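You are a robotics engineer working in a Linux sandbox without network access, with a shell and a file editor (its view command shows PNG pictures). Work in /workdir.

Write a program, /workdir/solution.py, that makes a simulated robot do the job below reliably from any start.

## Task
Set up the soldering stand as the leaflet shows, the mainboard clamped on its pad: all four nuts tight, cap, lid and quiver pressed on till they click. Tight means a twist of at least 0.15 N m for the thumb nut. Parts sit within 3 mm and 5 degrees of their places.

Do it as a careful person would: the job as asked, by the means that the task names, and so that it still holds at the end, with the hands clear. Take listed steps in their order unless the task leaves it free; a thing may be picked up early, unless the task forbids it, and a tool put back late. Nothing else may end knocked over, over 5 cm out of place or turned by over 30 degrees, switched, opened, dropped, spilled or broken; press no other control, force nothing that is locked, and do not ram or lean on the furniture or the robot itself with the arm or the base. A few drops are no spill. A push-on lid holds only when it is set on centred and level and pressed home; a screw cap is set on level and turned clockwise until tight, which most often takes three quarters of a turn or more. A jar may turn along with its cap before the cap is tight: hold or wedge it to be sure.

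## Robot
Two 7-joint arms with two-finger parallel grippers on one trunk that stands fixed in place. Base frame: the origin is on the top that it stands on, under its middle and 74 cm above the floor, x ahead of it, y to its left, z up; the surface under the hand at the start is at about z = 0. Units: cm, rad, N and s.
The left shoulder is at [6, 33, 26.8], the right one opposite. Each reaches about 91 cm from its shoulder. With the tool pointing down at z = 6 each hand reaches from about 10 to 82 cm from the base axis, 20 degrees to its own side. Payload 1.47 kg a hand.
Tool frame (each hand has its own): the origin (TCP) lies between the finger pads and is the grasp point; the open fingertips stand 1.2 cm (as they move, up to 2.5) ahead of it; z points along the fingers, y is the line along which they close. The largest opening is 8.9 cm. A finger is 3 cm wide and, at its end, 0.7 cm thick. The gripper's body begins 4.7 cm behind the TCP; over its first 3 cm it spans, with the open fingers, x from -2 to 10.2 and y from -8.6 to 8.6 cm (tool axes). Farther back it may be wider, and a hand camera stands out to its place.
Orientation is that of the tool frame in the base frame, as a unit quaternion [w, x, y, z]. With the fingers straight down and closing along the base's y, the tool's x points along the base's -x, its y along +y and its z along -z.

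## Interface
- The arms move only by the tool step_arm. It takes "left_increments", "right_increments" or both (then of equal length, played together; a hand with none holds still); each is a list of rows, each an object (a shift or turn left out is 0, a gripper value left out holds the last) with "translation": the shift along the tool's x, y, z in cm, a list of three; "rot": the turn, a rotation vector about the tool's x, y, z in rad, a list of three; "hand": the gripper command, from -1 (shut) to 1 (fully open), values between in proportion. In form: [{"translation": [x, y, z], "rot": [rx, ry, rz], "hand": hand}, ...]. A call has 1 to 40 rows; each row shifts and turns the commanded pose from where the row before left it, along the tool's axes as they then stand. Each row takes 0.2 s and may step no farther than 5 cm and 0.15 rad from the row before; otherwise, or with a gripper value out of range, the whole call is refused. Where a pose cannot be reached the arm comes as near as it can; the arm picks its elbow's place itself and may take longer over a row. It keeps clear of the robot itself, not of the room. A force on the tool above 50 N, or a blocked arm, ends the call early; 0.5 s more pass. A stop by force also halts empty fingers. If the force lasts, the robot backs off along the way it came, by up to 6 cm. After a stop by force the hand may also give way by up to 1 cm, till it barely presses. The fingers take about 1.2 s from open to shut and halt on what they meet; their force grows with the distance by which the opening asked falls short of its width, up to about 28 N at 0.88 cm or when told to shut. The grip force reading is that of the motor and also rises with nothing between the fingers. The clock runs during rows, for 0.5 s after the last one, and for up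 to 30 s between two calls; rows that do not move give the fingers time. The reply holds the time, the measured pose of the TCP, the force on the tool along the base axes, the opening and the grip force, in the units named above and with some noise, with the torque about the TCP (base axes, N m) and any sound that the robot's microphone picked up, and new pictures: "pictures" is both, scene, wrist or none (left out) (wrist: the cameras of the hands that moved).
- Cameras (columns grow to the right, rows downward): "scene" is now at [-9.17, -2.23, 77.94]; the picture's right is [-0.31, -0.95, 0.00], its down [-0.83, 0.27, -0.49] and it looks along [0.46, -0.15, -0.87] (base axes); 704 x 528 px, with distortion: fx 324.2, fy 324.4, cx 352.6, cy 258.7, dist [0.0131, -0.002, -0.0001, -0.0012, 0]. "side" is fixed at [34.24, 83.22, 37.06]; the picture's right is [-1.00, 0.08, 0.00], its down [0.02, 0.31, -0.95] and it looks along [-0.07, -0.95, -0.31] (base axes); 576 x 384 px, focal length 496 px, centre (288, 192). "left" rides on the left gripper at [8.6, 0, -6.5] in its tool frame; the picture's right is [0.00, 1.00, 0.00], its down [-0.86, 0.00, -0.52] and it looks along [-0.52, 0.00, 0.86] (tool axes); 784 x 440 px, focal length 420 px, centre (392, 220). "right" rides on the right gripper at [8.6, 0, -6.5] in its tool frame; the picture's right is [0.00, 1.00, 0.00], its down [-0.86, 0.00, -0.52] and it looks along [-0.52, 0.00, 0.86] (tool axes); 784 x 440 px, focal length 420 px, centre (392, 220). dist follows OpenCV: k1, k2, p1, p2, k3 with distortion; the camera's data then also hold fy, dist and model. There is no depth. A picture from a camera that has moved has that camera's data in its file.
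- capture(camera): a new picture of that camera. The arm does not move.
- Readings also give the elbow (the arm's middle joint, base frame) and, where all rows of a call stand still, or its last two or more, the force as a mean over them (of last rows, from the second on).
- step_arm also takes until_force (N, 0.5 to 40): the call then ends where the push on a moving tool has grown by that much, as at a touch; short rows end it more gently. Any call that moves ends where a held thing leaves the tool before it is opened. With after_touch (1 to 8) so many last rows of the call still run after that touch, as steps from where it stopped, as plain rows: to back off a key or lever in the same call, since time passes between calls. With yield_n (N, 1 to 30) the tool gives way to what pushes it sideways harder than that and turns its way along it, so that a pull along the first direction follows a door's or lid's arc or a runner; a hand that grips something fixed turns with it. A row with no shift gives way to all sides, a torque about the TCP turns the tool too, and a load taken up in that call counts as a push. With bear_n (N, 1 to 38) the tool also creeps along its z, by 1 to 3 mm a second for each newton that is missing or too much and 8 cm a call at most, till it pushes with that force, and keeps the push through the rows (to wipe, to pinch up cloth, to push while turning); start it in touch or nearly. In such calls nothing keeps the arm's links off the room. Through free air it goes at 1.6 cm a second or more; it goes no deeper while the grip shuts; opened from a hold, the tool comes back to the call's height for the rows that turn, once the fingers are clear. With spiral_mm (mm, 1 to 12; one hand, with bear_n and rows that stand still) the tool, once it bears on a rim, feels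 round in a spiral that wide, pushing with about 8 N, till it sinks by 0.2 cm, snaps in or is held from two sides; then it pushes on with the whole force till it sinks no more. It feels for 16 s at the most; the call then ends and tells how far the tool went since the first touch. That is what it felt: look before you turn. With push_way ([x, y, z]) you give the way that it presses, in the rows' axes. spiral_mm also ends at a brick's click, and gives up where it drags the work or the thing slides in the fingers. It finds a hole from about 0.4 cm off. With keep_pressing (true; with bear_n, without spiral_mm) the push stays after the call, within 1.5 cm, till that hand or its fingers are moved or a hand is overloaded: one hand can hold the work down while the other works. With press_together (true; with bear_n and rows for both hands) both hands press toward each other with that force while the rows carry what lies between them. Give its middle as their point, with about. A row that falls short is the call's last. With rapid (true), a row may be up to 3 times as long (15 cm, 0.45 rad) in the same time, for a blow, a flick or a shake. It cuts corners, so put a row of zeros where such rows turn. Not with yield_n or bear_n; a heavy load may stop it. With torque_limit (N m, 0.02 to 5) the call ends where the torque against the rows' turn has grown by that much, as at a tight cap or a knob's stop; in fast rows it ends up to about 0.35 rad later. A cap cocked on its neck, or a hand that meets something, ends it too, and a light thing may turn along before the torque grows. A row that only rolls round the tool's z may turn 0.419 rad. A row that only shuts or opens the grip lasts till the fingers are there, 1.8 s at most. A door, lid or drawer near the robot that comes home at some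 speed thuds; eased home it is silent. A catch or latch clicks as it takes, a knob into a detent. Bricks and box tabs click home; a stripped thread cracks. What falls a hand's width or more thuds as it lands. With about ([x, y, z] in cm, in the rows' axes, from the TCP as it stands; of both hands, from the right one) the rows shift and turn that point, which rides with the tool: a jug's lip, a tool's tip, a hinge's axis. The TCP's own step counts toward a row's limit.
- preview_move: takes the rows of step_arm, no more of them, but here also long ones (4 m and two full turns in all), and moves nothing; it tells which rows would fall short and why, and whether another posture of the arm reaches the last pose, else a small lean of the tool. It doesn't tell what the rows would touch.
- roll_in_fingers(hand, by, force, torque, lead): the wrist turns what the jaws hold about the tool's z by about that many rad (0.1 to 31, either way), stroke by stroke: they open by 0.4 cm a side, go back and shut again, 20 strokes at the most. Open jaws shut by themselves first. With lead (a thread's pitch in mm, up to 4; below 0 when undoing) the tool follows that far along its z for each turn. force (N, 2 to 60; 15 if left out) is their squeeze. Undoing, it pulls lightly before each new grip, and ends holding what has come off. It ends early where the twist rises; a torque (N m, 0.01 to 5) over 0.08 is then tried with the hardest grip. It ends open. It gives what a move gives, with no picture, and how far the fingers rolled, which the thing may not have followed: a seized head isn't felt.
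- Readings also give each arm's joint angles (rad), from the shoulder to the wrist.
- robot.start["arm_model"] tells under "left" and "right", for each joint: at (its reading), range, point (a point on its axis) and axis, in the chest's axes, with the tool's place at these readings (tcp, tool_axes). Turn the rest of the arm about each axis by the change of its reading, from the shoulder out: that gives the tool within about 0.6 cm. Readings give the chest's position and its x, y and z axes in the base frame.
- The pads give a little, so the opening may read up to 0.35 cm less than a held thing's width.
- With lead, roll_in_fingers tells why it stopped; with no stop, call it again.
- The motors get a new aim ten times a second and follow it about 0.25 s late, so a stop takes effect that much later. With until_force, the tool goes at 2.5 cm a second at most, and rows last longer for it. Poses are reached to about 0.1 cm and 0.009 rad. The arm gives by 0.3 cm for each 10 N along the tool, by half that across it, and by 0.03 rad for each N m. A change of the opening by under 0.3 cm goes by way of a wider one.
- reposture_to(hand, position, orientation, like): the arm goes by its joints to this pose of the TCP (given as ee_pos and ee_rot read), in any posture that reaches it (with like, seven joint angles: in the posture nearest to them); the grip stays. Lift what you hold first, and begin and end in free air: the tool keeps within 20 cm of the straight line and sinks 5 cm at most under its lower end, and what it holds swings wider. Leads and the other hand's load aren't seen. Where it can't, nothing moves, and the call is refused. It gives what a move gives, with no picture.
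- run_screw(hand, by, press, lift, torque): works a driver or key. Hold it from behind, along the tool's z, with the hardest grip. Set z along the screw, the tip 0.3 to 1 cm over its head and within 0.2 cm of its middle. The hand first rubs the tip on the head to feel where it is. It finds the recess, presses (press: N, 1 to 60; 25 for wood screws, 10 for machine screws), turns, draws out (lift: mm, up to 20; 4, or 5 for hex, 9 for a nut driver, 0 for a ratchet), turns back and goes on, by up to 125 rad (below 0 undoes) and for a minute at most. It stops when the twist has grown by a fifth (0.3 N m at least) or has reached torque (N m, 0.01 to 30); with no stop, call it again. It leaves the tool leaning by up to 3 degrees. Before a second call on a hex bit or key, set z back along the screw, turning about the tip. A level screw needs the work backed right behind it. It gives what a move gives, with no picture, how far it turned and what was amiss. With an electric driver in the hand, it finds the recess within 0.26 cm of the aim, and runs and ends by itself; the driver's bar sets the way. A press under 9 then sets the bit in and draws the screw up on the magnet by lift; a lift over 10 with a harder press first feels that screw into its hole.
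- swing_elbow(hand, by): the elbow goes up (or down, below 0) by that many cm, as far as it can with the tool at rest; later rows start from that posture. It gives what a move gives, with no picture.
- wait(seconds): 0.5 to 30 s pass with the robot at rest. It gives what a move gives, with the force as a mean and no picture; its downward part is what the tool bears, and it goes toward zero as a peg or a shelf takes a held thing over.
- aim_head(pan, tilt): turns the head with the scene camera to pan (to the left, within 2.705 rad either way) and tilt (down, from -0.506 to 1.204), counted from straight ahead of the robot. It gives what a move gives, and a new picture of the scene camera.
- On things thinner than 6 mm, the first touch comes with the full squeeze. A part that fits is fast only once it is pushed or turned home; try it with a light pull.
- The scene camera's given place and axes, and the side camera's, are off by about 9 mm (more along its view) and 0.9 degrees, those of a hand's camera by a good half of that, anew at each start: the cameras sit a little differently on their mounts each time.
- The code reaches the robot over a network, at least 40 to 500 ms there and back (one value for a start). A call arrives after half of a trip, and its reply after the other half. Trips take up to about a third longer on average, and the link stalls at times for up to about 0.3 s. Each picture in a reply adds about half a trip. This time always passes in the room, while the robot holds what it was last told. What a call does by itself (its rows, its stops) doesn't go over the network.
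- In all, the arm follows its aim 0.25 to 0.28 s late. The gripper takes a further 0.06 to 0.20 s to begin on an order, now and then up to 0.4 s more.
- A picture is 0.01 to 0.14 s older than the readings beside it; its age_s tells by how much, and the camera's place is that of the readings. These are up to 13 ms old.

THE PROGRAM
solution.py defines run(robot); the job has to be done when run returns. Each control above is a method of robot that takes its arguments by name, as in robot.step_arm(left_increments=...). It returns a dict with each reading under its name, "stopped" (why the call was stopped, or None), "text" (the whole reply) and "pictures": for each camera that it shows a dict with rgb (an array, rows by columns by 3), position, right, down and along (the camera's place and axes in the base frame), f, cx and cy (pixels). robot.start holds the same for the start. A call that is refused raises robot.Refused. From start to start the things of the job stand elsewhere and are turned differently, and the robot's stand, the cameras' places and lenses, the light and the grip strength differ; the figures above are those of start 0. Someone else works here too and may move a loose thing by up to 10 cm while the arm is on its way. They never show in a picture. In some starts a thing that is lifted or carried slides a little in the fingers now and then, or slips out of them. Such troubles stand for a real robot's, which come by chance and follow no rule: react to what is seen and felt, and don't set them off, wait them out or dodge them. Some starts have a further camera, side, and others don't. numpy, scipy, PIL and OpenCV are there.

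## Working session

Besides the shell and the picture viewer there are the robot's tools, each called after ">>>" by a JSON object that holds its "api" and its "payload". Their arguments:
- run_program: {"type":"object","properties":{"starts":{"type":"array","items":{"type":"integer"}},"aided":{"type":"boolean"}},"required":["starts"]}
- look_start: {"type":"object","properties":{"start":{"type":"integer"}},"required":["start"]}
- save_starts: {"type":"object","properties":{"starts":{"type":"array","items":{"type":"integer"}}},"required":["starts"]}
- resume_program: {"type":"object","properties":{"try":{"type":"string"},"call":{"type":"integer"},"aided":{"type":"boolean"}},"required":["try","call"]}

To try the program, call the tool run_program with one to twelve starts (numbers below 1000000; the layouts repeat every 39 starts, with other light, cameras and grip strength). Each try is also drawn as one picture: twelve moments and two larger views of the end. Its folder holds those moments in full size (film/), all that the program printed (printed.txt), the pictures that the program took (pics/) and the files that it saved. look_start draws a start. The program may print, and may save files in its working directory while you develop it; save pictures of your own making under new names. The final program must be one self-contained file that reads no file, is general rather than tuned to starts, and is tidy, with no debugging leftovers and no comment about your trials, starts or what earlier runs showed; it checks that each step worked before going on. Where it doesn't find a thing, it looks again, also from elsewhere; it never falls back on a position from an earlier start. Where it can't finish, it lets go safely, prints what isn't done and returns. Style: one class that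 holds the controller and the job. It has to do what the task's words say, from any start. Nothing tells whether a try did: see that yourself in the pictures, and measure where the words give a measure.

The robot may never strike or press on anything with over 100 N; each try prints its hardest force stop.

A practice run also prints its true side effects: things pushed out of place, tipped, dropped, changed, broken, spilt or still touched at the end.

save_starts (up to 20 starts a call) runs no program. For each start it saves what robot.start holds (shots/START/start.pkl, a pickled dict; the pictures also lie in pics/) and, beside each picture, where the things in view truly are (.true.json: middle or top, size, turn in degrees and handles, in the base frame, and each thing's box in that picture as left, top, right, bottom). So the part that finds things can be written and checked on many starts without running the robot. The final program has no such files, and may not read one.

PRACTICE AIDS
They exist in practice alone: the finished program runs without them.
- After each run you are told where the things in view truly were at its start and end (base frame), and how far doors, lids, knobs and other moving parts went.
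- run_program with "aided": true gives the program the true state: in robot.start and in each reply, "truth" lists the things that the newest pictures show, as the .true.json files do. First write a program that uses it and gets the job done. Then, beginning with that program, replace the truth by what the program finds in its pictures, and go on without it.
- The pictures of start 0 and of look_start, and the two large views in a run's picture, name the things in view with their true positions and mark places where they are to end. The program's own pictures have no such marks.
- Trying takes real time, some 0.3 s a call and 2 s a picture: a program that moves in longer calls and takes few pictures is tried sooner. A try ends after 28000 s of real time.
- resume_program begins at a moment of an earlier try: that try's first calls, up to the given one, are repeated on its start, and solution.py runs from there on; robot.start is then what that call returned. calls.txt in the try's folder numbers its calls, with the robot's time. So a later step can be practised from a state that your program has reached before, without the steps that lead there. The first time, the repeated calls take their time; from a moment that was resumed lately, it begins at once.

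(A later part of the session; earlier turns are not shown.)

```bash
cd /workdir; for n in 160 165 170 172 173 175 178 161 166 167 168; do echo "## $n"; awk '/===== 18 quiver/{f=1} f' runs/019_start$n/printed.txt | grep -v "^ *$" | cut -c1-200 | grep "=====\|plan\|short\|pressed\|ODD\|FELL\|FAILED\|examine quiver\|examine iron" | head -22; done
```

```text
## 160
1844.8 #491 ===== 18 quiver
1859.5 #497 plan quiver right direct 0.45 [0.   0.   4.72] lean 0 slants [0, 0] to [ 31.7 -39.8   1.1] 0 
1888.6 #508    short [-0.07  0.05  0.58] [1.7, -0.6, -0.7] nd): the force on the tool changed by as muc 
1891.2 #509    short [ 0.12 -0.04 -0.03] [4.4, -1.0, -3.2] nd): the force on the tool changed by as muc snap
1895.3 #511 ===== 19 iron
1926.3 #521 plan iron right direct 2.1 [8.73 0.   9.25] lean 50 slants [40, 25] to [ 32.2 -39.8   2.9] 25 
1962.0 #533 ODD step_arm lower<insert<bring_in<attemp None heard: pop
1962.0 #533    short [-0.4  -0.02  0.41] [1.1, 0.6, -0.3]  pop
1980.7 #541 examine iron [0.11 0.27 0.15] 3.9 0.3
2007.2 #550 plan iron right detour 1.67 [11.41  0.   -1.98] lean 110 slants [14, 20] to [ 21.4 -81.4   0.8] 90 
2068.1 #572 plan iron right direct 3.64 [9.87 0.   7.92] lean 60 slants [32, 35] to [ 32.1 -39.8   2.9] 25 
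2108.1 #586    short [-0.48  0.08  0.47] [-0.6, 0.2, -1.2]  
2127.2 #594 examine iron [0.1  0.19 0.2 ] 2.0 0.26
2154.3 #603 plan iron right detour 2.67 [11.81  0.   -1.98] lean 110 slants [19, 20] to [ 21.4 -81.4   0.8] 90 
2216.8 #626 plan iron right direct 5.86 [9.87 0.   8.42] lean 60 slants [30, 35] to [ 32.2 -39.8   2.9] 25 
2257.9 #640    short [-0.35  0.04  0.4 ] [-0.7, 0.2, -1.1]  
2276.4 #648 examine iron [ 0.22  0.29 -0.09] 0.9 0.2
## 165
1821.7 #525 ===== 18 quiver
1835.0 #531 plan quiver right direct 0.85 [ 0.57 -0.    4.67] lean 10 slants [10, 10] to [ 31.3 -19.2   1.1] 0 
1860.1 #542    short [-0.03 -0.03  0.45] [-1.5, -0.5, -1.4] nd): the force on the tool changed by as muc 
1862.4 #543    short [-0.07 -0.03 -0.01] [-0.7, -1.1, -1.3] nd): the force on the tool changed by as muc snap
1865.3 #545 ===== 19 iron
1892.1 #555 plan iron right direct 4.32 [-11.01   0.     4.87] lean 75 slants [21, 50] to [ 31.8 -19.2   3. ] 25 
1925.7 #567 ODD step_arm lower<insert<bring_in<attemp None heard: pop
1925.7 #567    short [-0.3   0.04  0.55] [-0.3, 0.3, -1.3]  pop
1941.7 #575 examine iron [-0.24 -0.23  0.35] 4.5 0.18
1971.6 #586 plan iron right direct 5.32 [-11.01   0.     5.17] lean 75 slants [20, 50] to [ 31.8 -19.2   2.9] 25 
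2012.3 #602    short [-0.25 -0.04  0.54] [-1.3, -0.5, -0.8]  
2013.7 #603 ODD step_arm grip<let_go<finish<attempt<f None heard: thud
2028.6 #610 examine iron [-0.42 -0.15  0.11] 2.1 0.2
2040.9 #614 plan iron left direct 6.55 [-11.01   0.     5.17] lean 75 slants [19, 50] to [ 31.8 -19.2   2.9] 25 
2080.4 #629    short [-0.17 -0.03  0.52] [-0.4, -0.1, -0.2]  
2099.3 #638 examine iron [0.52 0.28 0.2 ] 2.8 0.18
2126.6 #648 plan iron right direct 5.86 [-11.01   0.     5.17] lean 75 slants [26, 50] to [ 31.9 -19.3   2.9] 25 
2167.9 #663    short [-0.32  0.09  0.53] [0.7, 0.4, -0.1]  
2184.1 #671 examine iron [ 0.   -0.01 -0.26] 2.0 0.22
2196.4 #675 plan iron right direct 8.68 [-11.01   0.     5.92] lean 75 slants [22, 50] to [ 31.8 -19.2   2.9] 25 
2232.0 #687    short [-0.3  -0.01  0.53] [-0.1, 0.2, -0.4]  
2248.3 #695 examine iron [-0.08 -0.17 -0.5 ] 0.7 0.23
## 170
1880.9 #587 ===== 18 quiver
1893.0 #593 plan quiver right direct 0.06 [ 0.   -0.    4.72] lean 0 slants [0, 0] to [ 36.3 -14.2   1.1] 0 
1910.7 #601 FELL quiver [ 36.2 -14.1   1.1] from 3.8
1910.7 #602 ODD step_arm approach<travel<line_up<brin stopped in row 1 (right hand): the held thing left the tool; the commanded pose is now the measured one
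2230.2 #697 FAILED 18 quiver
2230.2 #697 ===== 19 iron
2261.7 #705 plan iron right direct 3.28 [-11.01   0.     4.87] lean 75 slants [15, 50] to [ 36.8 -14.2   3. ] 25 
2292.4 #717    short [-0.69 -0.05  1.45] [0.4, -0.1, 1.3] and): the force on the tool changed by as mu 
2296.6 #718    short [ 0.02 -0.03 -0.43] [0.2, 0.5, -0.9]  
2297.7 #719 ODD step_arm grip<let_go<finish<attempt<f None heard: thud
2311.5 #726 examine iron [-0.42  0.06  0.12] 1.6 0.19
2340.1 #736 plan iron right direct 4.52 [-11.01   0.     5.17] lean 75 slants [14, 50] to [ 36.8 -14.2   2.9] 25 
2375.2 #750    short [-0.37 -0.06  0.55] [0.9, -0.5, 0.2]  
2390.1 #758 examine iron [-0.26  0.03 -0.19] 2.1 0.23
2469.8 #809 FAILED 19 iron
2469.8 #809 ===== inspect
## 172
2010.2 #711 ===== 18 quiver
2019.1 #717 plan quiver right direct 1.72 [ 1.13 -0.    4.52] lean 20 slants [15, 20] to [ 38.3 -13.7   1.1] 0 
2042.6 #729    short [-0.04 -0.04  0.56] [-1.0, -0.8, 0.4] nd): the force on the tool changed by as muc 
2044.0 #730    short [-0.01 -0.06  0.53] [-0.7, 0.0, -0.7] nd): the force on the tool changed by as muc 
2056.6 #731    short [-0.08 -0.02  0.03] [1.3, 2.9, 0.3] nd): it sank and bears again, or is held fro snap
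2059.6 #733 ===== 19 iron
2083.8 #743 plan iron right direct 3.28 [-11.01   0.     4.87] lean 75 slants [15, 50] to [ 38.9 -13.7   2.9] 25 
2114.8 #756 ODD step_arm lower<insert<bring_in<attemp None heard: pop
2114.8 #756    short [-0.25  0.07  0.57] [0.0, 0.2, -1.3]  pop
2117.5 #758 ===== inspect
2131.0 #765 examine iron [0.24 0.12 0.1 ] 3.5 0.35
2144.6 #770 examine iron [-0.57 -0.17  0.44] 6.2 0.09
## 173
2449.3 #518 ===== 18 quiver
2466.0 #524 plan quiver right direct 0.22 [ 0.   -0.    4.72] lean 0 slants [0, 0] to [ 36.3 -14.1   1.1] 0 
2496.3 #536    short [-0.01  0.11  0.55] [0.3, -0.7, 0.0] nd): the force on the tool changed by as muc 
2498.1 #537    short [0.02 0.1  0.54] [-0.2, -0.9, 0.2] nd): the force on the tool changed by as muc 
2503.3 #538    short [-0.05 -0.06 -0.01] [0.2, 0.8, 0.3] nd): it sank and bears again, or is held fro snap
2506.7 #540 ===== 19 iron
2534.5 #550 plan iron right direct 3.28 [-11.01   0.     4.87] lean 75 slants [15, 50] to [ 36.7 -14.2   2.9] 25 
2569.6 #562 ODD step_arm lower<insert<bring_in<attemp None heard: pop
2569.6 #562    short [-0.39 -0.03  0.53] [-0.2, 0.5, -0.4]  pop
2573.7 #564 ===== inspect
2589.0 #571 examine iron [-0.45 -0.02 -0.05] 3.0 0.78
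## 175
1805.6 #504 ===== 18 quiver
1820.6 #511 plan quiver right direct 0.44 [ 0.   -0.    4.72] lean 0 slants [5, 0] to [ 36.  -24.1   1.1] 0 
1885.0 #536 plan quiver right direct 0.5 [ 0.   -0.    4.72] lean 0 slants [7, 0] to [ 36.  -24.1   1.1] 0 
1943.0 #566 plan quiver right direct 2.41 [ 0.   -0.    4.72] lean 0 slants [0, 0] to [ 36.  -24.1   1.1] 0 
1967.7 #574 FELL quiver [ 53.  -36.2   0.1] from 7.3
1997.1 #588 plan quiver right detour 4.1 [-0.84 -0.    0.99] lean 140 slants [27, 27] to [ 49.3 -60.7   2.2] 114 
2027.1 #597 FELL quiver [ 49.3 -60.7   2.2] from 4.4
2028.1 #599 ODD step_arm approach<travel<set_down<att stopped in row 1 (right hand): the held thing left the tool; the commanded pose is now the measured one
2056.7 #609 plan quiver right detour 1.67 [-1.22 -0.    1.35] lean 110 slants [8, 8] to [ 49.3 -60.7   2.2] 114 
2103.6 #627 plan quiver right detour 5.24 [-1.28 -0.    2.32] lean 80 slants [35, 70] to [ 58.8 -54.    0.3] 10 
2158.2 #650 plan quiver right direct 0.21 [ 0.   -0.    4.72] lean 0 slants [0, 0] to [ 36.  -24.1   1.1] 0 
## 178
2138.0 #695 ===== 18 quiver
2151.7 #701 plan quiver right direct 0.26 [ 0.   -0.    4.72] lean 0 slants [0, 0] to [36.3 -4.1  1. ] 0 
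2181.7 #712    short [0.03 0.03 0.48] [-1.1, -1.1, 0.1] nd): the force on the tool changed by as muc 
2183.2 #713    short [0.03 0.03 0.48] [-1.4, 0.0, 0.1] nd): the force on the tool changed by as muc 
2186.1 #714    short [-0.08 -0.06 -0.04] [-0.1, 1.5, 0.5] nd): it sank and bears again, or is held fro snap
2189.2 #716 ===== 19 iron
2216.7 #726 plan iron left direct 3.83 [-11.01   0.     4.87] lean 75 slants [15, 50] to [36.8 -4.1  2.9] 25 
2252.7 #741    short [-0.24 -0.03  0.51] [0.2, 0.5, -0.2]  
2273.1 #749 examine iron [0.5  0.82 0.69] 6.4 0.38
2376.6 #804 FAILED 19 iron
2376.6 #804 ===== inspect
2409.4 #815 examine quiver [0.02 0.02 0.06] 1.0 0.59
## 161
1589.5 #469 ===== 18 quiver
1601.5 #475 plan quiver right direct 0.02 [ 0.   -0.    4.72] lean 0 slants [0, 0] to [ 35.8 -13.8   1.1] 0 
1624.8 #486    short [ 0.01 -0.    0.5 ] [-0.4, 0.5, -0.1] nd): the force on the tool changed by as muc 
1626.2 #487    short [-0.01 -0.    0.45] [0.0, -0.4, -0.6] nd): the force on the tool changed by as muc 
1628.0 #488    short [-0.06 -0.03 -0.01] [0.3, 0.4, -0.1] nd): it sank and bears again, or is held fro snap
1631.2 #490 ===== 19 iron
1655.4 #500 plan iron right direct 3.28 [-11.01   0.     4.87] lean 75 slants [15, 50] to [ 36.3 -13.8   2.9] 25 
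1686.8 #513    short [-0.22 -0.02  0.56] [0.0, -0.2, 0.0]  
1689.6 #515 ===== inspect
1703.3 #522 examine quiver [ 0.02  0.17 -0.04] 1.7 0.51
1703.3 #522 examine iron [-0.4   0.02 -0.04] 2.6 0.61
## 166
1786.9 #468 ===== 18 quiver
1803.7 #475 plan quiver right direct 0.32 [ 0.   -0.    4.72] lean 0 slants [0, 0] to [36.4 -4.3  1.1] 0 
1835.7 #486    short [0.04 0.03 0.52] [0.0, 1.3, 0.5] nd): the force on the tool changed by as muc 
1837.5 #487    short [0.02 0.03 0.5 ] [-0.3, 0.4, 0.3] nd): the force on the tool changed by as muc 
1840.5 #488    short [-0.05 -0.07  0.01] [-0.3, 0.6, 0.7] nd): it sank and bears again, or is held fro snap
1843.7 #490 ===== 19 iron
1872.7 #500 plan iron left direct 3.85 [-11.01   0.     4.87] lean 75 slants [15, 50] to [36.8 -4.2  2.9] 25 
1911.3 #515    short [-0.23 -0.03  0.59] [1.0, -0.2, -0.3]  
1914.9 #517 ===== inspect
1935.0 #524 examine quiver [ 0.01 -0.02  0.08] 0.6 0.75
1935.0 #524 examine iron [-0.34 -0.07 -0.19] 2.9 0.64
## 167
1691.3 #489 ===== 18 quiver
1703.3 #495 plan quiver right direct 0.28 [ 0.   -0.    4.72] lean 0 slants [0, 0] to [35.4 -3.8  1.1] 0 
1724.8 #506    short [-0.07 -0.02  0.11] [-0.3, 0.1, 0.1] and): the force on the tool changed by as mu 
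1726.9 #507    pressed 12.0 [-0.07 -0.06  0.01] [-1.4, 0.4, 0.0] nd): the force on the tool changed by as muc ['snap']
1729.6 #509 ===== 19 iron
1754.2 #519 plan iron left direct 3.84 [-11.01   0.     4.87] lean 75 slants [15, 50] to [35.9 -3.9  2.9] 25 
1786.2 #535    short [-0.19 -0.11  0.61] [0.2, 1.0, -1.7]  
1804.2 #543 examine iron [-0.41  0.02  0.01] 2.4 0.57
1804.2 #543 ===== inspect
1817.6 #548 examine quiver [0.03 0.03 0.09] 0.8 0.75
1817.6 #548 examine iron [-0.35 -0.08 -0.14] 2.8 0.69
## 168
1777.9 #502 ===== 18 quiver
1790.8 #508 plan quiver right direct 0.13 [ 0.   -0.    4.72] lean 0 slants [0, 0] to [ 36.6 -39.9   1.1] 0 
1813.4 #519    short [-0.01 -0.08  0.46] [0.6, 0.9, -0.7] nd): the force on the tool changed by as muc 
1815.5 #520    short [-0.06 -0.04  0.01] [1.5, -0.7, -2.2] nd): the force on the tool changed by as muc snap
1818.5 #522 ===== 19 iron
1843.2 #532 plan iron right direct 2.1 [8.73 0.   9.25] lean 50 slants [40, 25] to [ 37.1 -39.9   3. ] 25 
1875.2 #544    short [-0.25 -0.05  0.4 ] [0.3, -0.2, -0.3]  
1878.2 #546 ===== inspect
1892.8 #553 examine quiver [ 0.03 -0.03  0.06] 0.7 0.78
1892.8 #553 examine iron [-0.12 -0.09 -0.2 ] 0.7 0.61
```

```bash
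cd /workdir; awk '/===== 19 iron/{f=1} f' runs/019_start173/printed.txt | grep -v "^ *$" | cut -c1-220 | head -40; python3 tools/lg.py 019_start173 2530 2575 "." 30 | cut -c1-260; cat tools/vis.py; grep -n "QUIVER\|IRON" src/10_parts.py
```

```text
2506.7 #540 ===== 19 iron
2521.1 #546 locate base [33.26 -1.95  0.03] 0 0.79
2534.5 #550 locate iron [ 45.38 -37.28   2.13] 90 0.79
2534.5 #550 plan iron right direct 3.28 [-11.01   0.     4.87] lean 75 slants [15, 50] to [ 36.7 -14.2   2.9] 25 
2544.9 #553 follow iron [-0.01 -0.    0.  ] -0.001 0.79
2552.3 #556 hold iron [-0.57  0.01  2.07] change [-0.03  0.01 -0.  ] [-0.    -0.003 -0.001] 0.75
2560.4 #559 POSTURE None q[0.51, 0.12, -0.12, 1.99, 0.32, 1.85, -2.8] LIKE[0.39, 0.12, 0.01, 2.0, 0.31, 1.85, -2.79] pos[30.4, -14.2, 22.9] other[0.0, -0.5, -0.0, 1.65, -0.0, 2.0, -0.1]
2561.5 #560 hold iron [-0.57  0.03  2.09] change [0.   0.02 0.02] [-0.     0.003 -0.001] 0.77
2561.5 #560 follow base [ 0.05 -0.04 -0.  ] -0.0 0.72
2569.6 #562 ODD step_arm lower<insert<bring_in<attemp None heard: pop
2569.6 #562    short [-0.39 -0.03  0.53] [-0.2, 0.5, -0.4]  pop
2573.7 #564 follow iron [-0.85  0.08 -0.  ] 0.002 0.74
2573.7 #564 ===== inspect
2589.0 #571 examine mainboard [-0.06 -0.01  0.07] 0.5 0.82
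2589.0 #571 examine bar [ 0.03 -0.08  0.04] 1.0 0.86
2589.0 #571 examine bar [ 0.11 -0.04  0.09] 1.0 0.76
2589.0 #571 examine nut [-0.   -0.01  0.03] 1.2 0.89
2589.0 #571 examine nut [-0.01 -0.02  0.05] 1.0 0.92
2589.0 #571 examine nut [ 0.01 -0.02  0.03] 1.8 0.89
2589.0 #571 examine nut [-0.   -0.02  0.06] 1.2 0.88
2589.0 #571 examine tin [0.01 0.06 0.03] 0.0 0.87
2589.0 #571 examine reel [-0.03 -0.07  0.09] 1.3 0.89
2589.0 #571 examine cap [-0.04 -0.05  0.05] 0.5 0.92
2589.0 #571 examine wiper [ 0.07 -0.03  0.1 ] 1.4 0.87
2589.0 #571 examine pot [-0.01 -0.02  0.09] 0.3 0.74
2589.0 #571 examine lid [ 0.04 -0.03  0.05] 0.2 0.83
2589.0 #571 examine iron [-0.45 -0.02 -0.05] 3.0 0.78
2593.6 #573 RESULT undone ['quiver'] failed []
2534#550 locate iron [45.38 -37.28 2.13] 90 .79
2534#550 plan iron right direct 3.28 [-11.01 . 4.87] lean 75 slants [15,50] to [36.7 -14.2 2.9] 25 
2545#553 follow iron [-.01 -. .] -.001 .79
2552#556 hold iron [-.57 .01 2.07] change [-.03 .01 -.] [-. -.003 -.001] .75
2562#560 hold iron [-.57 .03 2.09] change [. .02 .02] [-. .003 -.001] .77
2562#560 follow base [.05 -.04 -.] -.0 .72
2570#562 ODD lower<insert<bring_in<attemp None heard: pop
2570#562  short [-.39 -.03 .53] [-.2,.5,-.4] pop
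2574#564 follow iron [-.85 .08 -.] .002 .74
2574#564 ===== inspect
import sys,time; sys.path.insert(0,'/workdir/tools'); sys.path.insert(0,'/workdir')
from geo import load,mont,glob,json
from solution import *
np.set_printoptions(suppress=True,linewidth=160,precision=2)
def stand(n):
    return SolderingStand(SimpleNamespace(start=load(f'/workdir/shots/{n%39}/start.pkl')))
def draw(s,view,kind,pose,size=220,r=None,g=1.3,txt='',hidden=NOTHING):
    c=carry(pose,kind.middle);eye=s.camera(view)[:3,3];u=s.pixels(view,c);r=r or kind.size*1.15+.6
    k=size/(2*r*420/np.linalg.norm(c-eye));A=np.array([[k,0,size/2-k*u[0]],[0,k,size/2-k*u[1]]])
    im=cv2.warpAffine(cv2.convertScaleAbs(view.image[...,::-1],alpha=g),A,(size,size),flags=cv2.INTER_CUBIC)
    m=s.match(kind,pose,view,hidden,0.)
    if m:
        for p in s.pixels(view,carry(pose,m.points))@A[:,:2].T+A[:,2]: cv2.circle(im,(int(p[0]*8),int(p[1]*8)),7,(255,0,255),-1,cv2.LINE_AA,3)
    cv2.putText(im,txt,(2,12),0,.4,(0,255,255),1)
    return im
def classmap(s,view):
    cols=dict(mat=(60,90,60),white=(230,230,230),grey=(255,200,120),slate=(120,120,120),black=(200,0,200),red=(0,0,255),orange=(0,120,255),gold=(0,180,220),yellow=(0,255,255),blue=(255,80,0),green=(0,255,0))
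    out=np.zeros(view.image.shape,np.uint8)
    for p,c in cols.items(): out[s.likeness(view.colours,p)>.5]=c
    return out
def survey(n):
    s=stand(n);sv=load(sorted(glob.glob(f'/workdir/runs/*_start{n}/survey.pkl'))[-1]);s.room=SimpleNamespace(**sv['room'])
    return s,[s.view_of(w['arm'],w['pic'],8.88) for w in sv['views']]
import os
KIND={k.name:k for k in KINDS}
import solution
def looks(s,d):
    L=json.load(open(d+'/looks.json'));P=[f for f in sorted(glob.glob(d+'/pics/*.json')) if 'scene' not in f and 'side' not in f and 'true' not in f];C=[json.load(open(f)) for f in P]
    def view(i):
        l=L[i];k=min(range(len(P)),key=lambda k:np.abs(np.subtract(C[k]['position'],l['position'])).sum()+1e-4*abs(k-i));c=dict(C[k]);c['rgb']=cv2.imread(P[k][:-5]+'.png')[...,::-1].copy()
        v=s.view_of(l['arm'],c,l['width']);v.log=l;v.file=P[k][:-5]+'.png';return v
    return L,view
def replay(run,state='state0.pkl'):
    d=glob.glob(f'/workdir/runs/{run}*')[0];s=stand(int(d.split('start')[-1]));solution._restore(s,load(state if '/' in state else f'{d}/{state}'))
    return s,*looks(s,d)
def plane(s,v,pose,hx,hy,z,k=20,g=1.3):
    X,Y=np.meshgrid(np.arange(-hx,hx,1/k),np.arange(hy,-hy,-1/k));P=carry(pose,np.stack([X,Y,X*0+z],-1))
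    return cv2.convertScaleAbs(cv2.remap(v.image[...,::-1].copy(),*np.float32(np.moveaxis(s.pixels(v,P),-1,0)),cv2.INTER_CUBIC),alpha=g)
def overlay(s,v,items,g=1.5):
    im=cv2.convertScaleAbs(v.image[...,::-1],alpha=g)
    for kind,pose,hidden in items:
        m=s.match(kind,pose,v,hidden,0.)
        if m:
            for p,q in zip(s.pixels(v,carry(pose,m.points)),m.weight**.5/(1+(m.miss/1.2)**4)): cv2.circle(im,(int(p[0]*8),int(p[1]*8)),9,(0,255,0) if q>.5 else (0,0,255),-1,cv2.LINE_AA,3)
    return im
171:WIPER_WELL, QUIVER_WELL = (7.0, -4.0), (12.2, 3.0)
172:QUIVER_TUBE = frame((0, 0.59, 1.65), (np.radians(25), 0, 0))
221:    wall(WIPER_WELL, 0.48, (2.46, 1.865), 0.165), wall(QUIVER_WELL, 0.57, (1.7, 1.7), 0.235),
271:QUIVER = kind("quiver", [
272:    solid(0, 0, 0, 1.74, (1.375, 1.375), paint="black"), solid(0, 0, -0.4, 5.6, 0.95, 0.57, skip="Bb", pose=QUIVER_TUBE)],
276:IRON = kind("iron", [
282:KINDS = [BASE, TRAYS[0], PAD, REEL, WIPER, IRON, TIN, POT, BOARD, BAR, LID, CAP, NUT, SPACER, QUIVER]
292:QUIVER_SEAT = frame((*QUIVER_WELL, BASE_TOP))
305:    Seat(QUIVER, QUIVER_SEAT, 0.6, fix="click"),
307:    Seat(IRON, QUIVER_SEAT @ QUIVER_TUBE @ frame((0, 0, 0.25)), 5.35, 0.9, stop=0.55),
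```

```bash
cd /workdir; cat src/10_parts.py | sed -n 1,400p
```

```text
# ------------------------------------------------------------- solid models

SOLID = np.dtype([("pose", float, (4, 4)), ("height", float), ("round", bool), ("half", float, 2),
                  ("hole", float, 2), ("paint", "U6"), ("skip", "U5"), ("shade", float, 2)])
NOTHING = np.zeros(0, SOLID)


def solid(x, y, bottom, top, half, hole=0.0, paint="", skip="", shade=0, pose=np.eye(4)):
    """An upright tube (half is a radius) or box (half is a pair), maybe with a hole through it.

    skip names the edges that do not show: T, B and S for top, bottom and sides,
    t and b for those of the hole.  shade is 1 where the solid is lighter than what
    is around it and -1 where it is darker; a second figure tells the same of its hole.
    """
    return np.array([(pose @ frame((x, y, bottom)), top - bottom, np.ndim(half) == 0,
                      half, hole, paint, skip, shade)], SOLID)


def placed(solids, pose):
    out = solids.copy()
    out["pose"] = pose @ solids["pose"]
    return out


def joined(groups):
    return np.concatenate([NOTHING, *groups])


def ray_hits(solids, eye, rays, shrink=0.0):
    """How far along each ray each solid is met (solids by rays); inf for a miss."""
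    turns = solids["pose"][:, :3, :3]
    start = (eye - solids["pose"][:, None, :3, 3]) @ turns
    (x, y, z), (u, v, w) = np.moveaxis(start, -1, 0), np.moveaxis(rays @ turns + 1e-9, -1, 0)
    flat = u * u + v * v
    nearest = -(x * u + y * v) / flat

    def span(half):
        a, b = half[:, :1], half[:, 1:]
        square = nearest ** 2 - (x * x + y * y - a * a) / flat
        chord = np.sign(square) * np.sqrt(np.abs(square))
        across, along = np.abs(a / u), np.abs(b / v)
        return (np.where(solids["round"][:, None], nearest - chord, np.maximum(-x / u - across, -y / v - along)),
                np.where(solids["round"][:, None], nearest + chord, np.minimum(across - x / u, along - y / v)))

    low, high = (shrink - z) / w, (solids["height"][:, None] - shrink - z) / w
    enter, leave = span(solids["half"] - shrink)
    enter, leave = np.maximum(enter, np.minimum(low, high)), np.minimum(leave, np.maximum(low, high))
    opens, closes = span(solids["hole"] + shrink)
    enter = np.where((solids["hole"][:, :1] > 0) & (opens <= enter) & (enter < closes), closes, enter)
    return np.where((enter < leave) & (leave > 0), enter, np.inf)


def distance_to(solids, points):
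    """Signed distance of each point from the nearest of the solids."""
    local = (points.reshape(-1, 3) - solids["pose"][:, None, :3, 3]) @ solids["pose"][:, :3, :3]
    x, y, z = np.abs(np.moveaxis(local, -1, 0) - np.outer(UP, solids["height"] / 2)[..., None])

    def corner(a, b):
        return np.hypot(np.maximum(a, 0), np.maximum(b, 0)) + np.minimum(np.maximum(a, b), 0)

    side = np.where(solids["round"][:, None], np.hypot(x, y) - solids["half"][:, :1],
                    corner(x - solids["half"][:, :1], y - solids["half"][:, 1:]))
    return corner(side, z - solids["height"][:, None] / 2).min(0, initial=99.0).reshape(points.shape[:-1])


def rims(solids, spacing, every=False):
    """Points on the edges of solids, each with its edge's way and its way to the darker side."""
    found = [np.zeros((0, 3, 3))]
    for one in solids:
        for half, names, darker in zip((one["half"], one["hole"]), ("TB", "tb"), one["shade"] * [1, -1]):
            if half[0] == 0:
                continue
            if one["round"]:
                count = int(np.clip(2 * np.pi * half[0] / spacing, 12, 48))
                angles = 2 * np.pi * np.arange(count) / count
                out = np.c_[np.cos(angles), np.sin(angles), 0 * angles]
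                ring = out * half[0]
            else:
                reach = 1.0 if every else 0.85
                sides = [(way, share) for way in ((1, 0), (0, 1), (-1, 0), (0, -1)) for share in
                         np.linspace(-reach, reach, int(np.clip(2 * half[abs(way[0])] / spacing, 4, 30)))]
                out = np.array([(a, b, 0) for (a, b), _ in sides], float)
                ring = np.array([(a - b * s, b + a * s, 0) for (a, b), s in sides]) * [*half, 0]
            for name, level in zip(names, (one["height"], 0)):
                if every or name not in one["skip"]:
                    rows = np.stack([ring + level * UP, np.cross(UP, out), out * darker], 1)
                    found.append(carry_edges(one["pose"], rows))
    return np.concatenate(found)


def flanks(solids, eye, spacing):
    """As rims, for the upright edges and the outlines of tubes as seen from the eye."""
    found = [np.zeros((0, 3, 3))]
    for one in solids:
        if "S" in one["skip"] or one["height"] < 0.8:
            continue
        x, y, _ = carry(inverse(one["pose"]), eye)
        if one["round"]:
            angles = np.arctan2(y, x) + np.arccos(min(1.0, one["half"][0] / np.hypot(x, y))) * np.array([-1, 1])
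            feet = np.c_[np.cos(angles), np.sin(angles), 0 * angles] * one["half"][0]
        else:
            feet = np.array([(1, 1, 0), (-1, 1, 0), (-1, -1, 0), (1, -1, 0)]) * [*one["half"], 0]
        levels = one["height"] * np.linspace(0.12, 0.88, int(np.clip(one["height"] / spacing, 3, 30)))
        rows = np.zeros((len(levels), len(feet), 3, 3))
        rows[:, :, 0] = feet + levels[:, None, None] * UP
        rows[:, :, 1], rows[:, :, 2] = UP, unit(feet) * one["shade"][0] * one["round"]
        found.append(carry_edges(one["pose"], rows.reshape(-1, 3, 3)))
    return np.concatenate(found)


def outline_of(corners, level, spacing):
    """As rims, for a dark flat shape whose corners are given clockwise."""
    corners = np.c_[corners, np.full(len(corners), level)]
    found = []
    for start, end in zip(corners, np.roll(corners, -1, axis=0)):
        count, way = int(np.linalg.norm(end - start) / spacing) + 1, unit(end - start)
        found += [(start + (k + 0.5) / count * (end - start), way, np.cross(way, UP)) for k in range(count)]
    return np.array(found)


def carry_edges(pose, edges):
    out = edges @ pose[:3, :3].T
    out[:, 0] += pose[:3, 3]
    return out


def fingers(width, margin=0.0):
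    """The fingers at an opening, in tool axes."""
    tip = fingertip(width)
    return joined(solid(0, side * (width + thick) / 2, -5.0, end + margin, (1.5 + margin, thick / 2 + margin))
                  for side in (-1, 1) for thick, end in ((0.7, tip), (1.3, tip - 2.2)))


def hand_points(width):
    """Points on the fingers' ends and on the underside of the gripper's body, in tool axes."""
    tip = fingertip(width)
    ends = [(x, side * (width / 2 + out), tip - back) for x in np.linspace(-1.5, 1.5, 7) for side in (-1, 1)
            for back, thick in ((0, 0.7), (1.1, 0.7), (2.2, 1.25), (4.0, 1.4)) for out in (0, thick)]
    body = [(x, y, -4.7) for x in (-2, 0, 2) for y in np.linspace(-1, 1, 9) * (4.5 + width / 2.2)]
    body += [(x, y, -4.7) for x in (4, 6, 8, 10.2) for y in (-2.5, 0, 2.5)]
    body += [(x, y, z) for x in (-4.3, 4.3) for y in (-2, 0, 2) for z in (-11, -14)]
    return np.array(ends + body, float)


# ---------------------------------------------------------------- the things

# A colour is told by its logarithms, counted from the mat's: red and blue against
# green, cool (blue against red), light, and glint (light against its surroundings).
SOFTNESS = dict(red=0.06, blue=0.06, cool=0.04, light=0.2, glint=0.2)
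PAINTS = {
    "mat": [dict(red=(-0.1, 0.09), blue=(-0.12, 0.1), light=(-0.8, 0.5))],
    "white": [dict(red=(0.11, 0.36), blue=(-0.05, 0.24), light=(0.25, 9))],
    "slate": [dict(red=(0.07, 0.3), blue=(0.08, 0.35), cool=(-0.05, 0.2), light=(-0.8, 0.5))],
    "grey": [dict(red=(0.09, 0.26), cool=(-0.1, 0.1), light=(-0.25, 0.5))],
    "black": [dict(red=(-0.1, 0.45), blue=(-0.22, 0.3), light=(-9, -0.7)),
              dict(red=(0.1, 0.3), blue=(0.06, 0.25), light=(-9, -0.25))],
    "board": [dict(red=(-2, 0.6), blue=(0.08, 2), cool=(-0.09, 2), light=(-9, 0.4)), dict(light=(-9, -0.4))],
    "red": [dict(red=(0.7, 9), blue=(-0.5, 0.3))],
    "orange": [dict(red=(0.38, 9), blue=(-9, -0.08))],
    "gold": [dict(red=(0.25, 0.7), blue=(-9, -0.22)), dict(red=(0.11, 0.4), blue=(-9, 0.16), light=(0.45, 9), glint=(0.55, 9))],
    "yellow": [dict(red=(0.12, 0.43), blue=(-9, -0.55), light=(-0.4, 9))],
    "blue": [dict(red=(-9, 0.12), blue=(0.35, 9))],
    "green": [dict(red=(-9, -0.22), blue=(-9, -0.1))],
}
FEET = joined(solid(6, y, 0, 15, 7.7) for y in (33, -33))
BASE_TOP, TRAY_TOP = 1.0, 0.5
STUDS = [(-1.5 + x, y) for x in (-2.8, 2.8) for y in (-4.0, 4.0)]
STUD_TOP = 3.25
SPINDLE, TIN_WELL, POT_WELL = (-11.035, 3.248), (-11.0, -3.8), (6.8, 3.4)
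WIPER_WELL, QUIVER_WELL = (7.0, -4.0), (12.2, 3.0)
QUIVER_TUBE = frame((0, 0.59, 1.65), (np.radians(25), 0, 0))


Grip = namedtuple("Grip", "width height reaches spin leans offsets",
                  defaults=(0.0, (0, 10, -10, 20, -20, 30), (0.0, 0.7, -0.7)))
Grip.__doc__ = """How a part is held: across a width, at a height on its axis, the fingertips reaching so far
past that point; the fingers' turn about the axis, leans (degrees) and sideways offsets to choose from."""


def kind(name, solids, area, fold=0, count=1, tips=(0,), lies=0.25, grips=(), reversible=False, rack=(), drawn=(),
         play=0.0):
    """A kind of thing, made of solids in its own frame; the first bears the paint it is found by.

    area is that of this paint from above, fold how often the thing looks the same in a
    turn about its z (0 if round), tips are the ways it may have tipped over (degrees
    about x, or about x and y), lies is the height of the tray or rack it lies on, and
    play how far it may lean over in its seat.
    """
    solids = joined(solids)
    hull = rims(solids, 0.4, every=True)[:, 0]
    middle = carry(solids["pose"][0], UP * solids["height"][0] / 2)
    size = np.linalg.norm(hull - middle, axis=1).max()
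    spacing = np.clip(size / 12, 0.12, 0.55)
    rests = []
    for tip in tips:
        tipped = frame(turn=np.radians(np.r_[tip, 0, 0][:3]))
        step = 10 if fold or size > 5 else 360 if abs(tipped[2, 2]) > 0.99 else 24
        for yaw in np.radians(np.arange(0, 360 / max(fold, 1), step)):
            rest = frame(turn=yaw * UP) @ tipped
            rests.append(shifted(rest, -UP * carry(rest, hull)[:, 2].min()))
    bulky = [one for k, one in enumerate(solids) if k == 0 or (one["height"] > 0.3 and one["half"].min() > 0.5)]
    cores = np.array([carry(one["pose"], spins(8)[:, :3, 0] * [*np.maximum(0.6 * one["half"], (one["half"] + one["hole"]) / 2), 0]
                            + UP * one["height"] / 2) for one in bulky])
    same = spins(fold or 24)
    if reversible:
        same = np.concatenate([same, same @ frame(UP * hull[:, 2].max(), (np.pi, 0, 0))])
    return SimpleNamespace(name=name, solids=solids, area=area, fold=fold, count=count, lies=lies, grips=grips, play=play,
                           reversible=reversible, rack=joined(rack), hull=hull, cores=cores, middle=middle, size=size,
                           spacing=spacing, rests=rests, same=same, rims=np.concatenate([rims(solids, spacing), *drawn]),
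                           paints=[paint for paint in dict.fromkeys(solids["paint"]) if paint])


def wall(place, height, half, thick):
    return solid(*place, BASE_TOP, BASE_TOP + height, half, np.subtract(half, thick), "slate", "BbS", 1)


BASE = kind("base", [
    solid(0, 0, 0, BASE_TOP, (14.5, 7), paint="slate", skip="S"),
    wall((-1.5, 0), 0.25, (4.45, 3.15), 0.15), wall(TIN_WELL, 0.5, 2.3, 0.23), wall(POT_WELL, 0.5, 2.8, 0.345),
    wall(WIPER_WELL, 0.48, (2.46, 1.865), 0.165), wall(QUIVER_WELL, 0.57, (1.7, 1.7), 0.235),
    solid(*SPINDLE, BASE_TOP, 4.0, 0.83, skip="B", shade=1), solid(*SPINDLE, 4.0, 4.7, 0.43, skip="B", shade=1),
    *[solid(*stud, BASE_TOP, STUD_TOP, 0.3, skip="BT", shade=1) for stud in STUDS]], area=410, fold=1, lies=0.0)
TRAYS = [kind("tray", [solid(0, 0, 0, TRAY_TOP, (14, half), paint="white", skip="BS", shade=1)],
              area=500, fold=2, count=2, lies=0.0) for half in (9.5, 10.0)]
PAD = kind("pad", [
    solid(0, 0, 0, 0.73, (4.19, 2.9), paint="red", skip="S"),
    *[solid(x, 0, 0.73, 0.98, (0.255, 1.96), paint="red", skip="TBS") for x in (-3.52, 3.52)],
    *[solid(x, y, 0.73, 0.98, (0.85, 0.19), paint="red", skip="TBS") for x in (-2.31, 2.31) for y in (-2.6, 2.6)]],
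    area=50, fold=2, grips=[Grip(5.8, 0.6, (0.38, 0.27, 0.15), offsets=(0.0, 0.7, -0.7, 1.5, -1.5, 2.3, -2.3)),
                            Grip(8.38, 0.6, (0.3,), np.pi / 2, (0,), (0.0,))])
BOARD_EDGE = [(-3.06, 2.07), (2.8, 1.97), (2.79, 2.23), (3.14, 2.23), (2.89, -1.64), (2.46, -1.8), (2.4, -2.13),
              (-1.0, -2.09), (-1.11, -1.37), (-1.68, -1.37), (-1.72, -1.85), (-2.64, -1.83), (-2.72, -1.42),
              (-3.12, -1.37), (-3.1, -0.92), (-2.96, -0.85)]
BOARD = kind("mainboard", [
    solid(0, 0, -0.22, -0.12, (2.95, 2.0), paint="board", skip="TBS"),
    solid(-0.136, -0.66, -0.12, -0.118, (0.376, 0.376), skip="BS", shade=1),
    solid(-0.6, 0.71, -0.12, 0.03, (0.556, 0.565), skip="BS"), solid(-1.92, 0.58, -0.12, 0.035, (0.655, 0.765), skip="BS"),
    solid(1.1, -1.74, -0.12, 0.21, (0.35, 0.575), skip="BS"), solid(0.79, 1.73, -0.12, 0.175, (0.6, 0.235), skip="BS")],
    area=24, fold=1, lies=1.3, grips=[Grip(4.3, -0.15, (0.5, 0.35, -0.02), spin, (0, 10, -10, 20, -20, 30, -30, 40), (0.0, 0.7, -0.7, 1.2, -1.2))
                                     for spin in (0, np.pi)],
    rack=[solid(0, 0, -1.0, -0.22, (2.0, 1.2))], drawn=[outline_of(BOARD_EDGE, -0.12, 0.25)])
BAR = kind("bar", [
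    solid(0, 0, 0, 0.5, (0.68, 5.0), paint="grey", skip="S"),
    *[solid(0, y, 0.48, 0.5, 0.38, skip="BS", shade=-1) for y in (-4, 4)]],
    area=14, fold=2, count=2, lies=1.3, reversible=True, grips=[Grip(1.36, 0.25, (0.45, 0.15), np.pi / 2)],
    rack=[solid(0, y, -0.8, 0, (3.5, 0.4)) for y in (-2.1, 2.1)])
SPACER = kind("spacer", [solid(0, 0, 0, 1.045, 0.695, 0.355, "black", "b", (0, 1))],
              area=1.8, count=4, tips=(0, 90), reversible=True,
              grips=[Grip(1.4, 0.6, (0.35, 0.15, 0.03, -0.08), 0.0, (0, 10, -10, 15, -15, 20, -20, 30), (0.0, 0.35, -0.35, 0.9, -0.9))])
NUT = kind("nut", [
    solid(0, 0, 0.4, 1.3, 1.08, 0.31, "gold", "b", (0, 1)), solid(0, 0, 0, 0.4, 0.65, 0.31, "gold", "Tt")],
    area=3.8, count=4, tips=(0, 40, 90, 180), grips=[Grip(2.16, 0.85, (0.55, 0.25), 0.0, (0,), (0.0,))])
TIN = kind("tin", [
    solid(0, 0, 1.0, 1.69, 1.87, paint="orange"), solid(0, 0, 0, 1.0, 1.81, paint="orange", skip="T"),
    solid(0, 0, 1.68, 1.692, 1.61, 0, "white", "BS", 1)], area=12, tips=(0, 90), grips=[Grip(3.74, 1.3, (0.6, 0.4))])
REEL = kind("reel", [
    solid(0, 0, 2.53, 2.68, 2.62, 0.96, "blue", "bB"), solid(0, 0, 0, 0.15, 2.62, 0.96, "blue", "tbT"),
    solid(0, 0, 0.15, 2.53, 2.27, 0.96, skip="TBtb")],
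    area=22, tips=(0, 90), reversible=True, grips=[Grip(5.24, 1.6, (1.2, 0.7, 0.2))])
CAP = kind("cap", [solid(0, 0, 0, 1.19, 1.28, paint="black")],
           area=5.8, tips=(0, 90), grips=[Grip(2.56, 0.7, (0.45, 0.2))])
WIPER = kind("wiper", [solid(0, 0, 0, 1.3, (2.18, 1.585), paint="yellow")], area=15.5, fold=2,
             grips=[Grip(3.2, 1.0, (0.35, 0.25)), Grip(4.4, 1.0, (0.35, 0.25), np.pi / 2)])
POT = kind("pot", [
    solid(0, 0, 1.9, 2.2, 1.9, paint="gold", skip="TBS"), solid(0, 0, 0, 2.1, 2.39, 1.93, skip="tb"),
    solid(0, 0, 2.1, 2.8, 2.16, 1.93, skip="Bb")], area=10, grips=[Grip(4.8, 1.5, (0.7, 0.4))])
LID = kind("lid", [
    solid(0, 0, 0, 1.0, 2.495, 2.2, "black", "tb"), solid(0, 0, 0.7, 0.75, 2.3, 1.3, "black", "TBSb"),
    solid(0, 0, 0.75, 1.0, 2.3, 1.53, "black", "TBSb")], area=19, tips=(0, 180), grips=[Grip(4.99, 0.6, (0.4, 0.2))])
QUIVER = kind("quiver", [
    solid(0, 0, 0, 1.74, (1.375, 1.375), paint="black"), solid(0, 0, -0.4, 5.6, 0.95, 0.57, skip="Bb", pose=QUIVER_TUBE)],
    area=4, fold=1, tips=(0, 79, -90, -113, (0, 93), (0, -93)),
    grips=[Grip(1.9, 3.3, (1.1, 0.6), spin) for spin in (-np.pi / 2, np.pi / 2)]
    + [Grip(2.75, 1.3, (0.5, 0.3), spin) for spin in (0, np.pi, -np.pi / 2, np.pi / 2)])
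IRON = kind("iron", [
    solid(0, 0, 5.2, 16.6, 0.755, paint="green", skip="T"), solid(0, 0, 16.6, 17.2, 0.6, paint="green", skip="BS"),
    solid(0, 0, 0.9, 5.2, 0.19, skip="TB"), solid(0, 0, 0, 0.9, 0.08, skip="TBS")], area=18, tips=(90,), lies=1.35,
    grips=[Grip(1.5, 11.4, (0.6, 0.3, 0.1, -0.2, -0.45), 0.0, (-35, -42, -50, -60, -75, -90, 60, 75), (0.0,))],
    rack=[solid(0, 0, z - 0.5, z + 0.5, 1.4) for z in (8.05, 14.8)], play=0.7)
# The order in which they are looked for: what is found hides its own pixels from the later ones.
KINDS = [BASE, TRAYS[0], PAD, REEL, WIPER, IRON, TIN, POT, BOARD, BAR, LID, CAP, NUT, SPACER, QUIVER]

Seat = namedtuple("Seat", "kind pose entry drop fix stop", defaults=(0.0, None, -0.3))
Seat.__doc__ = """A part's place on the base: how far above it the part begins to go in, from how far
above it may be let go, what fastens it, and how far above it the hand stops if it feels nothing."""
# A nut runs down its stud by so many rad, at this pitch (mm), and is tightened to this torque (N m).
NUT_RUN, NUT_PITCH, NUT_TORQUE = 38.0, 1.0, 0.25
# Nearer than this to its shoulder an arm turns a nut in strokes of so many rad.
ROLL_SPAN, SHORT_STROKE = 22.0, 0.8
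ROLL_COST = 3.0
QUIVER_SEAT = frame((*QUIVER_WELL, BASE_TOP))
SEATS = [
    Seat(PAD, frame((-1.5, 0, BASE_TOP)), 0.25, 0.12),
    Seat(BOARD, frame((-1.5, 0, 1.97)), 0.75, 0.75),
    *[Seat(SPACER, frame((*stud, BASE_TOP)), STUD_TOP - BASE_TOP, 0.9) for stud in STUDS],
    *[Seat(BAR, frame((x, 0, 2.05)), STUD_TOP - 2.05, 0.5) for x, _ in STUDS[::2]],
    *[Seat(NUT, frame((*stud, 2.55)), STUD_TOP - 2.55, fix="screw") for stud in STUDS],
    Seat(TIN, frame((*TIN_WELL, BASE_TOP)), 0.48),
    Seat(REEL, frame((*SPINDLE, BASE_TOP)), 3.7),
    Seat(CAP, frame((*SPINDLE, 4.06)), 0.65, fix="click"),
    Seat(WIPER, frame((*WIPER_WELL, BASE_TOP)), 0.46),
    Seat(POT, frame((*POT_WELL, BASE_TOP)), 0.5),
    Seat(LID, frame((*POT_WELL, 3.21)), 0.6, fix="click"),
    Seat(QUIVER, QUIVER_SEAT, 0.6, fix="click"),
    # The iron slides the last bit by itself: pressed in, it would lever the quiver off.
    Seat(IRON, QUIVER_SEAT @ QUIVER_TUBE @ frame((0, 0, 0.25)), 5.35, 0.9, stop=0.55),
]
```

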